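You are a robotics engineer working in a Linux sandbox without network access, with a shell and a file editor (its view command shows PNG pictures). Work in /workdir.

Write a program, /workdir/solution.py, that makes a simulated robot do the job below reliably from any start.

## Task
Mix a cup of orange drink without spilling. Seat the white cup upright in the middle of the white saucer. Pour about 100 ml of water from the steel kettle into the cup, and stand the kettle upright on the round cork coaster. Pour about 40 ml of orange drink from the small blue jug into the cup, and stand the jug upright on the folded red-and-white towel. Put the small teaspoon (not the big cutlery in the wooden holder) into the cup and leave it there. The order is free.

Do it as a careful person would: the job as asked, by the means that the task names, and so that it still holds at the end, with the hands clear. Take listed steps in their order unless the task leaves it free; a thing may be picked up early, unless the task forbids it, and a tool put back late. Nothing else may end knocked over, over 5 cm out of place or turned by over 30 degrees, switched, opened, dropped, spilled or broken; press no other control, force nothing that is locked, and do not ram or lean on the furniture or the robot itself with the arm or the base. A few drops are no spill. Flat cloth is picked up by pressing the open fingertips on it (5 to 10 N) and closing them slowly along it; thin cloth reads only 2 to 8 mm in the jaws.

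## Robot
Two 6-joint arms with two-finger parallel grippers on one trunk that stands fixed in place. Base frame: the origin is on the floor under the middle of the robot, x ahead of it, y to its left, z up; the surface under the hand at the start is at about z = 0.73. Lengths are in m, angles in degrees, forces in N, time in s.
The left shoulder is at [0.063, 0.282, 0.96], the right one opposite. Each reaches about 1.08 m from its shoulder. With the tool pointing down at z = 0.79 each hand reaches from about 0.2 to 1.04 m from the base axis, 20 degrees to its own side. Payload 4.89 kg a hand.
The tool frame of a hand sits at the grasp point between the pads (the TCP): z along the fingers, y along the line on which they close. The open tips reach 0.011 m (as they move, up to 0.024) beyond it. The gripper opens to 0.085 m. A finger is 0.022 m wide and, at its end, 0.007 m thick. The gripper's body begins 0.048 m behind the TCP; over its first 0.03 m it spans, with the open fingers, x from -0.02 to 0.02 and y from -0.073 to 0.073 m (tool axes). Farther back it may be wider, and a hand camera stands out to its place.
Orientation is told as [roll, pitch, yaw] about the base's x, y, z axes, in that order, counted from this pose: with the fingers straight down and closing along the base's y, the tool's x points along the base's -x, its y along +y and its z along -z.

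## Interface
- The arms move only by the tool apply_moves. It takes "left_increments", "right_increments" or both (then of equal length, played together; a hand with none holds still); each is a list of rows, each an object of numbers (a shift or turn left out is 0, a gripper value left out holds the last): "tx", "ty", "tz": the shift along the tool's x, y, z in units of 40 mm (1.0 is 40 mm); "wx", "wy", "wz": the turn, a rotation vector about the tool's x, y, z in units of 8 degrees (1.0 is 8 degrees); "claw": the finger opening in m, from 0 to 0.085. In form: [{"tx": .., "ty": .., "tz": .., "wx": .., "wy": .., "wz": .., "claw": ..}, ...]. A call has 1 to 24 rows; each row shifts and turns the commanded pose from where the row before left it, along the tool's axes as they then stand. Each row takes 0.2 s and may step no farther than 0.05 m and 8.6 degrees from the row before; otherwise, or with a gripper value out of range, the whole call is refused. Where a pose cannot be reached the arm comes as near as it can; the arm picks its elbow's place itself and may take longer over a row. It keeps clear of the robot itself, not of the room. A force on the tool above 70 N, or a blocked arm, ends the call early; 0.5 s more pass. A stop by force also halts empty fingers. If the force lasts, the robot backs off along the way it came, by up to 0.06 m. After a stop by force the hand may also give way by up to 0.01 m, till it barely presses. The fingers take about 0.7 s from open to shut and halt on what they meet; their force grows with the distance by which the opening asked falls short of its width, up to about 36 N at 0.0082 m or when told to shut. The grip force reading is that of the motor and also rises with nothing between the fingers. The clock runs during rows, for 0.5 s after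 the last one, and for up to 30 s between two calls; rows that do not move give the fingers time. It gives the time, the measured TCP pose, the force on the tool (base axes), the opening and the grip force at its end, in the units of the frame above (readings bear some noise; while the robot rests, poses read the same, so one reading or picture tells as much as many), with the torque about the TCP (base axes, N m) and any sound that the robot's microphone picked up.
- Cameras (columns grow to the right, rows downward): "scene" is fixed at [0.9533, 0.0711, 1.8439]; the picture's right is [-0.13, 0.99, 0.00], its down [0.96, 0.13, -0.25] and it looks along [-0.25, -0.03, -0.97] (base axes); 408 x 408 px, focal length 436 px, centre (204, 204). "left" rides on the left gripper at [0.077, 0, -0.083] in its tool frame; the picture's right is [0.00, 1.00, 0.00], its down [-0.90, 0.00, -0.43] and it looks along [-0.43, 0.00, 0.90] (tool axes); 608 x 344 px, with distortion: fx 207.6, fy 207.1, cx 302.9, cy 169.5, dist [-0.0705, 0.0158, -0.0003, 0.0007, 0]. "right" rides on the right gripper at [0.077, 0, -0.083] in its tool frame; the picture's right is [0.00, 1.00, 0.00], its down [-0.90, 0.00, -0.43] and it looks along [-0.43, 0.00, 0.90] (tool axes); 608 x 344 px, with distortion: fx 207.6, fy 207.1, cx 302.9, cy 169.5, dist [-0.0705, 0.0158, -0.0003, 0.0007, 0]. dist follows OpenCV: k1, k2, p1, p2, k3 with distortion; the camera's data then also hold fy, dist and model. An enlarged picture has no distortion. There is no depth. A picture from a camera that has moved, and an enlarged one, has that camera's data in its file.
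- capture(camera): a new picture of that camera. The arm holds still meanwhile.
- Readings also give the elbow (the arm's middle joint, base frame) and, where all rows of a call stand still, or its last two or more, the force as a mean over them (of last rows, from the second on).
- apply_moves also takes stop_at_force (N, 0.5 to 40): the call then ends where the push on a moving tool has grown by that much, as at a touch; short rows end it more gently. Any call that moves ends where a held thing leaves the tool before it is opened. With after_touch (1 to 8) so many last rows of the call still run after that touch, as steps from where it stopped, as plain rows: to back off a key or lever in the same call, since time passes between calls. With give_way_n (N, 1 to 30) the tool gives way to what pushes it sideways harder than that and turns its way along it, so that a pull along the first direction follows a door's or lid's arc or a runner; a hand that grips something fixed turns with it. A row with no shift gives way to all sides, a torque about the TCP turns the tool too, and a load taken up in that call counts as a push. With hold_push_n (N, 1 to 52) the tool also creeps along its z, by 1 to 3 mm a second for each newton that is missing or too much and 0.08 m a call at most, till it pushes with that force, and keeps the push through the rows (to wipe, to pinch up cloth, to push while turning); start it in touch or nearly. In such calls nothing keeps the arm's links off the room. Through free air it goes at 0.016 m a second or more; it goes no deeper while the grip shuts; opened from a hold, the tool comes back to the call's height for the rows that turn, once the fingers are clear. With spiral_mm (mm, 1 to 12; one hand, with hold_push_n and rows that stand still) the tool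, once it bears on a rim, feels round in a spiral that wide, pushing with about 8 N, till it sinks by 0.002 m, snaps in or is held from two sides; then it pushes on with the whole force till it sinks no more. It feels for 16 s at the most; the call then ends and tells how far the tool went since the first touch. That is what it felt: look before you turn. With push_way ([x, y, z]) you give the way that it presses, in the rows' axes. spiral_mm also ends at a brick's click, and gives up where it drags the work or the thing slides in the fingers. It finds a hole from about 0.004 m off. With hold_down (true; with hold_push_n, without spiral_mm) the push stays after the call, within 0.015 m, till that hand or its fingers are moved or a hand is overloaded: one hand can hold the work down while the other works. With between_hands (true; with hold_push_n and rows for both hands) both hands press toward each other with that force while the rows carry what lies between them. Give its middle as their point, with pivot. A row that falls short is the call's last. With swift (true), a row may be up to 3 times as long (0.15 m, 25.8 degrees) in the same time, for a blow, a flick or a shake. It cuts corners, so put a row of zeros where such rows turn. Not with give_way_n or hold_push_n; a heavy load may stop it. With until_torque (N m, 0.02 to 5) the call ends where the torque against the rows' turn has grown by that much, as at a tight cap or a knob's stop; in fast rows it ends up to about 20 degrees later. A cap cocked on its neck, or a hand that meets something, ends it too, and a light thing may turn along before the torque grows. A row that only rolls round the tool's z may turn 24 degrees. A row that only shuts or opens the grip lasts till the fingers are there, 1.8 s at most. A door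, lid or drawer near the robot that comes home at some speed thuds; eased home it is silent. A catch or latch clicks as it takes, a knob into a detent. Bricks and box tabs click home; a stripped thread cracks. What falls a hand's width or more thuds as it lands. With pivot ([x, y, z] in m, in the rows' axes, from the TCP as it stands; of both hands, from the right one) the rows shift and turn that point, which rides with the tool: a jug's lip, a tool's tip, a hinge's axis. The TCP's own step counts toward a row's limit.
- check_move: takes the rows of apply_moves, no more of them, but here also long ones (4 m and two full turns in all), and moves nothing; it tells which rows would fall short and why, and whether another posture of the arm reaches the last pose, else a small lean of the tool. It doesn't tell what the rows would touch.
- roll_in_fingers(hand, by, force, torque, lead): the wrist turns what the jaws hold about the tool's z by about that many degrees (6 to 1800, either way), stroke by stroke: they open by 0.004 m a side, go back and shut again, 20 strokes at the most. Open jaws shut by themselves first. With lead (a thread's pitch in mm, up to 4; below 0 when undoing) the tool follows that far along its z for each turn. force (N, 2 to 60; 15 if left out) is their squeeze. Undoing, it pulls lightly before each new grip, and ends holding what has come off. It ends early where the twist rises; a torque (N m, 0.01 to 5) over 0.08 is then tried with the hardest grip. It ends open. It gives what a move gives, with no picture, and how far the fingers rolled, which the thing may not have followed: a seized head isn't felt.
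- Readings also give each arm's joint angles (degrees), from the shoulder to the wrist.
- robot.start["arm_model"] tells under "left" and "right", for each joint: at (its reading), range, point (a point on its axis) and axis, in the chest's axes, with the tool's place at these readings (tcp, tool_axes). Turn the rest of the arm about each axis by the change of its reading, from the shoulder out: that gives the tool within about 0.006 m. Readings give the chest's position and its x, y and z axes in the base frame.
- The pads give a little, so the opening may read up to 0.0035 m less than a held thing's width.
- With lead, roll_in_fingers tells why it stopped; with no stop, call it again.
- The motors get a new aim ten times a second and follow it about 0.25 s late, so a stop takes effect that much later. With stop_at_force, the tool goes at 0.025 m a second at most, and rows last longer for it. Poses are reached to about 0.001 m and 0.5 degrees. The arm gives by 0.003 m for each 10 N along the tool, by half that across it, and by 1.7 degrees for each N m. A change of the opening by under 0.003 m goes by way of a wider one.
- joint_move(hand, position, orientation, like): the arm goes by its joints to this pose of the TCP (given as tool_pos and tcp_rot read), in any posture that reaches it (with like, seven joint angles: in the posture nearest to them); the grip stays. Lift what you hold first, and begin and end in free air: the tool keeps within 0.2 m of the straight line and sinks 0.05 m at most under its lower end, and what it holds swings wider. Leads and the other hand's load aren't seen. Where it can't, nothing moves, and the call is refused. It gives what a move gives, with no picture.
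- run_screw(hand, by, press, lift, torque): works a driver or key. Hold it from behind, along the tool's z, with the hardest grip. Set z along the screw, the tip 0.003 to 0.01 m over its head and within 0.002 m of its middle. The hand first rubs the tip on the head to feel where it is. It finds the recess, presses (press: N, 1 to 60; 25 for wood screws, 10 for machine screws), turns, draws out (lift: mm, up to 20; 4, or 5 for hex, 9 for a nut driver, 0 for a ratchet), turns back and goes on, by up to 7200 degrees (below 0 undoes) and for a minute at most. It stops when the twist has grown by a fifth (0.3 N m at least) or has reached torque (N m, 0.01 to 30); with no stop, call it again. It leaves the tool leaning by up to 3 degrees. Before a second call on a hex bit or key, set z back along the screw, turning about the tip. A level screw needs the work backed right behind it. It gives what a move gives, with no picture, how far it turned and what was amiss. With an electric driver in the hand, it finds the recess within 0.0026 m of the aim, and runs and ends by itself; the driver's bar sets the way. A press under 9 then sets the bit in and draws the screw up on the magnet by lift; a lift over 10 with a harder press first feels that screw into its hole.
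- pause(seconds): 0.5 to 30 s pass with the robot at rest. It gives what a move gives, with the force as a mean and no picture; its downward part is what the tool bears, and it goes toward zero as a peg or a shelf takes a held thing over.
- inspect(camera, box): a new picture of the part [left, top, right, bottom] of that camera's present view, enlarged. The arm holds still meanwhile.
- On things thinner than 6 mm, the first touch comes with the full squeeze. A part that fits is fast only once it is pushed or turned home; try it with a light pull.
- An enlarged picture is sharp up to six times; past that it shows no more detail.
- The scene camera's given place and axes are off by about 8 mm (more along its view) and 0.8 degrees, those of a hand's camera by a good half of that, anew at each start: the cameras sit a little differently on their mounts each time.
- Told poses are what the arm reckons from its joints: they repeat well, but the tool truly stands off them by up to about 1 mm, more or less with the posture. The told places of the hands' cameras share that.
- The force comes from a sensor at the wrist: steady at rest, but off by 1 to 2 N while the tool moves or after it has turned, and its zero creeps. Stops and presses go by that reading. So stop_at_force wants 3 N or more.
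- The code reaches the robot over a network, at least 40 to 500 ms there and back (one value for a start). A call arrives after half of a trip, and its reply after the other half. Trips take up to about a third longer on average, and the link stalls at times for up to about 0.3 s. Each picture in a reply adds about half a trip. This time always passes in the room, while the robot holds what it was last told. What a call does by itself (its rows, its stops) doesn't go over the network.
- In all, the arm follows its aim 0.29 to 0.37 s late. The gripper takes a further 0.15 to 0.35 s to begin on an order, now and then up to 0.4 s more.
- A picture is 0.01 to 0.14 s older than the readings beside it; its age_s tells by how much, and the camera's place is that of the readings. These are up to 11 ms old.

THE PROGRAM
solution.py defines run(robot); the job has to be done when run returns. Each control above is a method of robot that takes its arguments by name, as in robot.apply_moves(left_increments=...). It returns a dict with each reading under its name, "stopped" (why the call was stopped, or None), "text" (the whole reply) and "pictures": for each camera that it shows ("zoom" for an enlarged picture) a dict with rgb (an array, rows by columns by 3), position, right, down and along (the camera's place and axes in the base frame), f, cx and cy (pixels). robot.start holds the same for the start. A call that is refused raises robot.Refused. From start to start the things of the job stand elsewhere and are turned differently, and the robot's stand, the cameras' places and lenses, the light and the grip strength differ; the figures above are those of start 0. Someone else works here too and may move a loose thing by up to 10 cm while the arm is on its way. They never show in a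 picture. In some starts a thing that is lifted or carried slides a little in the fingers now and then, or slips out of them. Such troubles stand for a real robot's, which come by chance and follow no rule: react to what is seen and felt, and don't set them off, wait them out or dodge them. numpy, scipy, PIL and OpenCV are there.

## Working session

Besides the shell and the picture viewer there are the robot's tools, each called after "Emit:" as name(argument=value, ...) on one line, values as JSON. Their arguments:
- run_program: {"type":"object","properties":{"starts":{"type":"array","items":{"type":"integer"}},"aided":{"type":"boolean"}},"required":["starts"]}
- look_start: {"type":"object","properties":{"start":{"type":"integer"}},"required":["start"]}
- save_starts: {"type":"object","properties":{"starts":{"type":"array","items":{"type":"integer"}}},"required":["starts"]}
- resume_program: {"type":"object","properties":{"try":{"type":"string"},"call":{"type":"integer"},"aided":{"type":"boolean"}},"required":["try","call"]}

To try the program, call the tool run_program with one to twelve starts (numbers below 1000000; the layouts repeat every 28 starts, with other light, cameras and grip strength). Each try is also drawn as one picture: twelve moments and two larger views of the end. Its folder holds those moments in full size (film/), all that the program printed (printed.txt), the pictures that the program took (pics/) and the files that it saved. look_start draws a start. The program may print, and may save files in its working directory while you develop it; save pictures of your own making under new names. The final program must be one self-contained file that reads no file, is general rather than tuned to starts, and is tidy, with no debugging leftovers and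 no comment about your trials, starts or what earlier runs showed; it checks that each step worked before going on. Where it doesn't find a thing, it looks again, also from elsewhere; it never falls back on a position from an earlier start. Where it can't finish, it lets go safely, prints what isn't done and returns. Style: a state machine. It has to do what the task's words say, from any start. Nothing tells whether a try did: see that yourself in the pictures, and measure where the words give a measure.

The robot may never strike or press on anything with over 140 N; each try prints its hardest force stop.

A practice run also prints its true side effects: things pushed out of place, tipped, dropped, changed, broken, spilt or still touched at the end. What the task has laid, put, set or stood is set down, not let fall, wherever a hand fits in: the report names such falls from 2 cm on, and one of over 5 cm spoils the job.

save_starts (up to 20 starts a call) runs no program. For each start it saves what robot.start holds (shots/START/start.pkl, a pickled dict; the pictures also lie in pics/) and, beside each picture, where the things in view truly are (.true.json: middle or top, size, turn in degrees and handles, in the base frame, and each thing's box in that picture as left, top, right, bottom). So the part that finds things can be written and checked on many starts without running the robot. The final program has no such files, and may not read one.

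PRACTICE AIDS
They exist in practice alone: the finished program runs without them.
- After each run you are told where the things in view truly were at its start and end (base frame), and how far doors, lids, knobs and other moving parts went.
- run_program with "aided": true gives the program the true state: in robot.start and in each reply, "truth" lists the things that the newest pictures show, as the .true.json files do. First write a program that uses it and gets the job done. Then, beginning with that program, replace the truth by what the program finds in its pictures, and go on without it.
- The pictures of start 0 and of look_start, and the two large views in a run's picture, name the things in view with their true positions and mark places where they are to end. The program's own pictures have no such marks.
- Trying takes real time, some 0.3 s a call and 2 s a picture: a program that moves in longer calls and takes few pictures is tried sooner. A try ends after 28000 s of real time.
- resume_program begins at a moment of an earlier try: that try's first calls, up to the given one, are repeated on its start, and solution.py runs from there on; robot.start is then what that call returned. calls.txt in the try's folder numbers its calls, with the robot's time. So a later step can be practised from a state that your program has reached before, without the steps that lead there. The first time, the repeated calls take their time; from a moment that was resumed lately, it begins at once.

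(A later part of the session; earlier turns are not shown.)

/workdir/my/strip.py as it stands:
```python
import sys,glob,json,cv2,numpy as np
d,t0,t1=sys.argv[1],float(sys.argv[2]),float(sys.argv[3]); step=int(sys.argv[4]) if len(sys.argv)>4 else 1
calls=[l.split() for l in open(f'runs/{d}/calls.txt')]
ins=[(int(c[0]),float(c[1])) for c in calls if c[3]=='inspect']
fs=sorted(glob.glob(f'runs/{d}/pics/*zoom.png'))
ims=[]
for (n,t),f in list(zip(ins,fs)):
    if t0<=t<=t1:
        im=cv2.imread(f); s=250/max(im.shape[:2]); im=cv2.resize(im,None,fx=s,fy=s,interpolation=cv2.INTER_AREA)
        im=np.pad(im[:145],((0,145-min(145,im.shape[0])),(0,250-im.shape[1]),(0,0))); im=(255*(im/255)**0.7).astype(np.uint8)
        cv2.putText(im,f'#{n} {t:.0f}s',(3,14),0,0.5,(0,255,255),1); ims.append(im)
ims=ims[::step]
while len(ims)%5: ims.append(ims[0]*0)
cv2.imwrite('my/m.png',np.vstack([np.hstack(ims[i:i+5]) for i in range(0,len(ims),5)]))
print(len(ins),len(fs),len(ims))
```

View /workdir/my/m1.png

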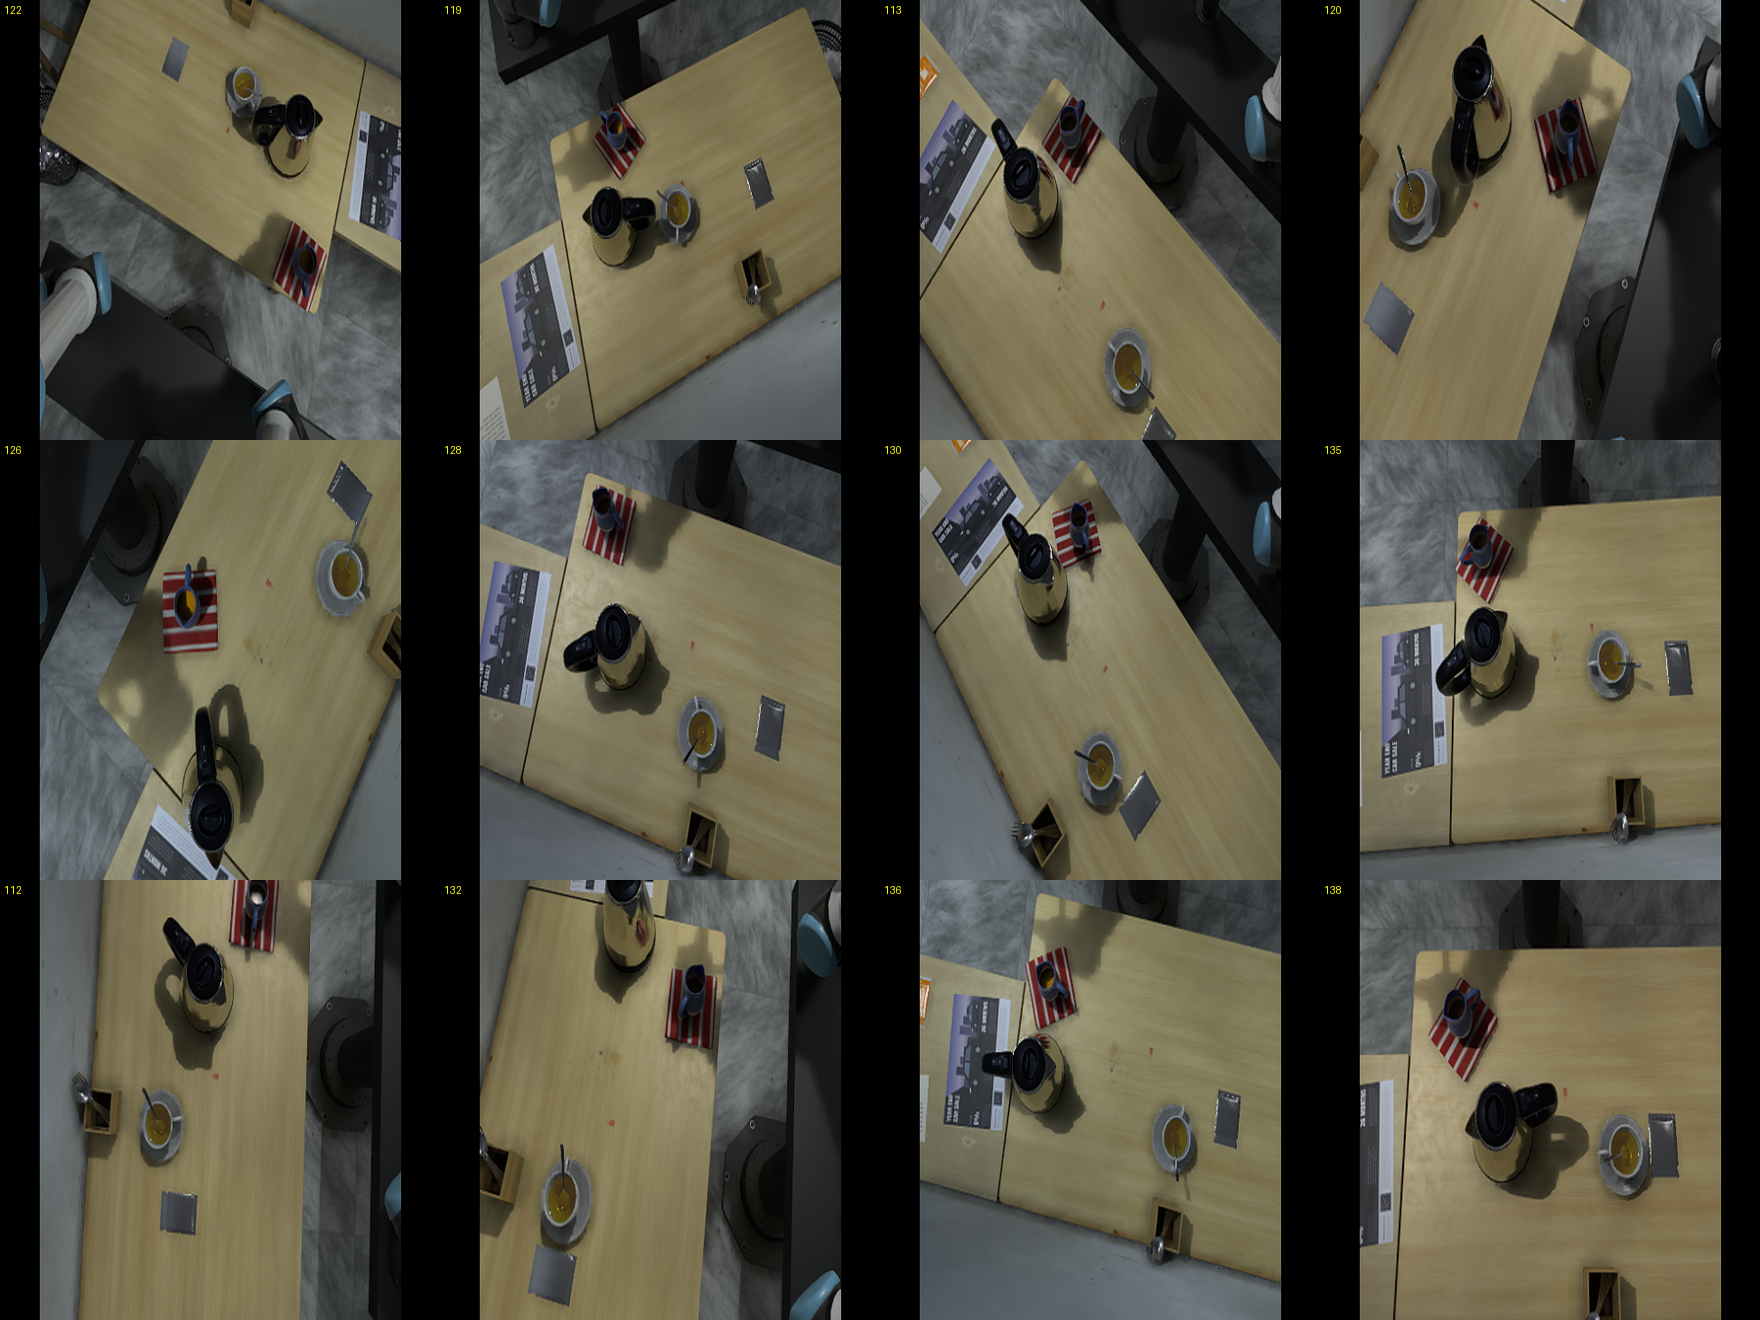

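```bash
cd /workdir; sed -n 108,152p runs/025_start126/calls.txt | cut -c1-110; python my/strip.py 025_start126 203 238; cat my/doses.py | head -40; sed -n 1,178p src/10_head.py | head -40
```

```text
108 200.9 s inspect
109 203.6 s pause
110 203.7 s inspect
111 205.6 s apply_moves
112 205.7 s inspect
113 206.0 s inspect
114 207.6 s apply_moves
115 207.8 s inspect
116 208.0 s inspect
117 209.5 s apply_moves
118 209.6 s inspect
119 210.0 s inspect
120 211.4 s apply_moves
121 211.6 s inspect
122 211.9 s inspect
123 213.4 s apply_moves
124 213.5 s inspect
125 213.8 s inspect
126 216.7 s apply_moves
127 219.3 s pause
128 219.4 s inspect
129 221.1 s apply_moves
130 221.2 s inspect
131 221.6 s inspect
132 223.3 s apply_moves
133 223.4 s inspect
134 223.7 s inspect
135 225.2 s apply_moves
136 225.3 s inspect
137 225.6 s inspect
138 227.1 s apply_moves
139 227.2 s inspect
140 227.5 s inspect
141 228.8 s apply_moves
142 228.9 s inspect
143 229.2 s inspect
144 230.5 s apply_moves
145 230.6 s inspect
146 230.9 s inspect
147 232.6 s apply_moves
148 235.2 s pause
149 235.3 s inspect
150 237.8 s apply_moves
151 237.9 s inspect
152 240.6 s apply_moves
158 158 30
import glob,re,sys
for d in sorted(sum((glob.glob('runs/'+p+'_*') for p in sys.argv[1:]),[])):
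    out=[];g=[];cutf=False;state=None
    for l in open(d+'/log.txt'):
        m=re.match(r'\s*([\d.]+) #(\d+) (\w+) (.*)',l)
        if not m: continue
        t,w,rest=float(m[1]),m[3],m[4]
        if '=====' in rest: state=w
        if w=='dose': out.append(f"\n   {state[5:]}:"); g=[]; firstg=True
        if w=='gauge' and not rest.startswith('None'):
            v=float(rest.split()[0])
            if firstg: out.append(f"start {v:.0f}"); firstg=False
            if cutf: out.append(f"[{' '.join(f'{x:.0f}' for _,x in g[-4:])} => {v:.0f}]"); cutf=False; g=[]
            g.append((t,v))
        if w=='tip' and rest.startswith('-8'): cutf=True
    print(d[5:],' '.join(out))
"""Mix a cup of orange drink: cup on saucer, drink and water into it, teaspoon in.

The hand cameras find each thing by fitting its shape to the pictures. One hand pours while
the other watches the level in the cup. The job runs as a state machine (see Job, at the end).
Lengths are in metres, angles in degrees, volumes in millilitres; poses are 4 x 4 matrices.
"""
import itertools
import math
import time
import warnings
from collections import Counter
from contextlib import contextmanager, suppress
from typing import NamedTuple

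import cv2
import numpy as np
from scipy.optimize import least_squares
from scipy.spatial.transform import Rotation

warnings.filterwarnings("ignore", message="Gimbal lock")

DRINK_ML = 40.0
WATER_ML = 100.0


class Trouble(Exception):
    """A step did not work out."""


class Slip(Trouble):
    """A thing has left the hand."""


def first(options, complaint):
    for option in options:
        return option
    raise Trouble(complaint)


def exists(options):
```

View /workdir/my/m.png

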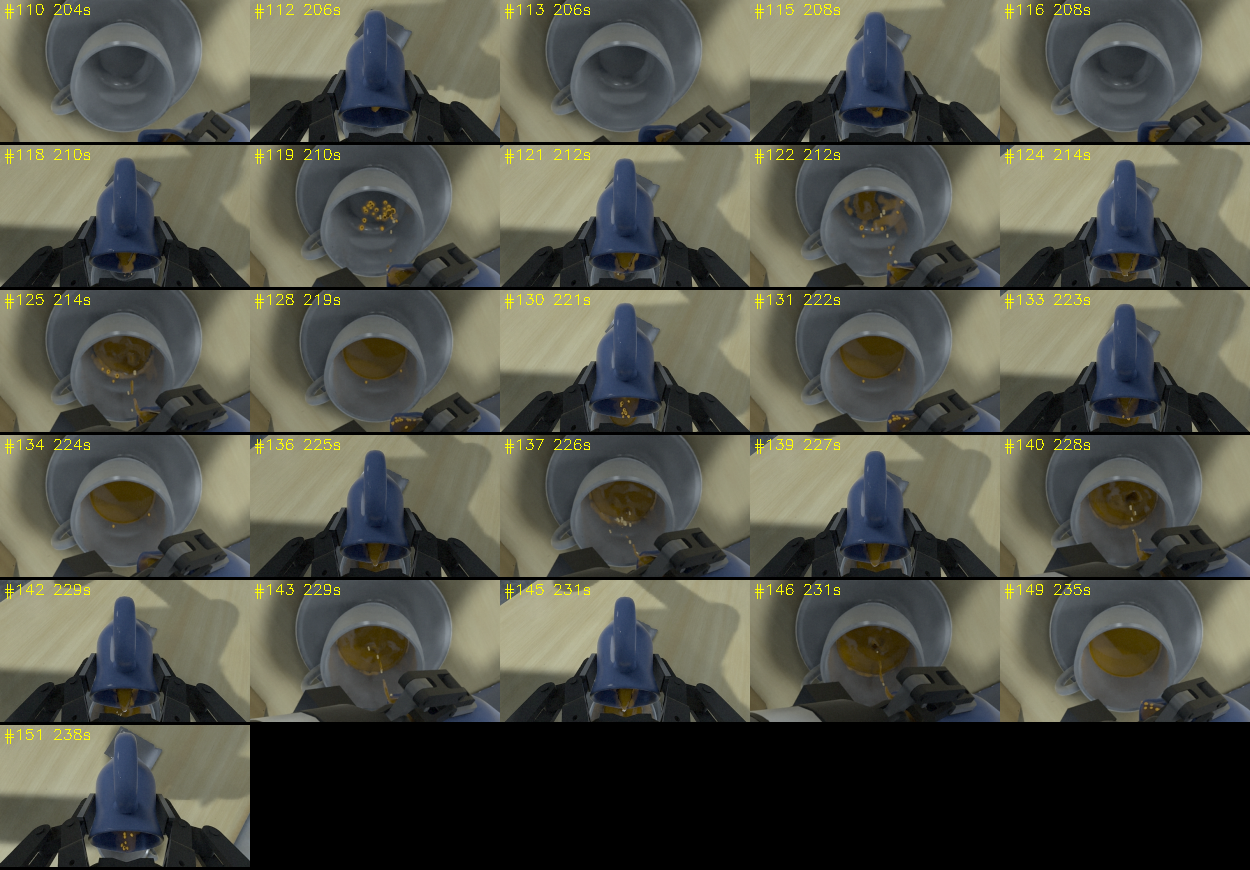

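```bash
cd /workdir; cmp solution.py runs/025_start138/solution.py && echo same; grep -n "#" solution.py | cut -c1-150; grep -n -i "truth\|pickle\|imwrite\|open(\|trial\|start [0-9]" solution.py; grep -n "print(" solution.py; grep -il "stopped\|force stop\|thud" runs/025_*/calls.txt | head
```

```text
same
44:# ---------------------------------------------------------------- geometry
180:# ---------------------------------------------------------------- the things
185:FAST, CAREFUL, SLOW, CREEP = (0.040, 7.5), (0.025, 5.0), (0.008, 2.5), (0.002, 1.0)    # metres and degrees a row
278:    first: float        # at which the vessel comes to the cup
279:    dry: float          # up to which surely nothing runs
280:    flowing: float      # near which it begins to run
281:    last: float         # beyond which too much would run
282:    reach: float        # that the hand must be able to give, with the play in the grip
283:    step: float         # by which it is tilted between two looks
284:    top_rate: float     # millilitres a second at which it is tilted no further
285:    watch: tuple        # the angle between the stream and the best line of sight, and its leeway
412:# ---------------------------------------------------------------- sight
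415:FIXED = (0, 0, 0, 0, 0, 0)                  # how far a fit may shift and turn a pose
700:# ---------------------------------------------------------------- arms
709:    ELBOW, FOREARM_END, FINGERS, LOAD = 6, 17, 31, 39      # where these are in the list of balls
936:# ---------------------------------------------------------------- free ways
955:        self.floor = TABLE + 0.22       # above everything, until the things are found
1071:# ---------------------------------------------------------------- looking
1249:# ---------------------------------------------------------------- plans
1414:# ---------------------------------------------------------------- handling
1416:RUN_ON = 1.2        # seconds from a picture of the level till a stream that is cut off has ended
1424:        self.engaged = None         # the hold whose fingers are at its thing
1425:        self.trail = []             # the poses through which that thing came, from where it stood
1426:        self.misses = 0             # looks in a row that did not show the vessel in the hand
1548:        with suppress(Slip):        # as its bowl meets the cup, the handle may leave the fingertips
1602:        for swell in (1.02, 1.04, 1.08, 1.13):      # a stream makes the level read high
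1632:# ---------------------------------------------------------------- the job
1650:        self.steps = {      # state: (what it does, the step that it needs)
1661:        self.bare_cup = None        # a view of the cup before the spoon came
1676:    # States that steer
1727:    # States that do the steps
1777:    # What the steps share
1669:                print(f"{state.__name__}: {trouble}")
1674:                print(f"Not done: {words}")
1742:        print(f"The cup holds {self.drink:.0f} ml of drink.")
1755:        print(f"The cup holds {water:.0f} ml of water.")
```

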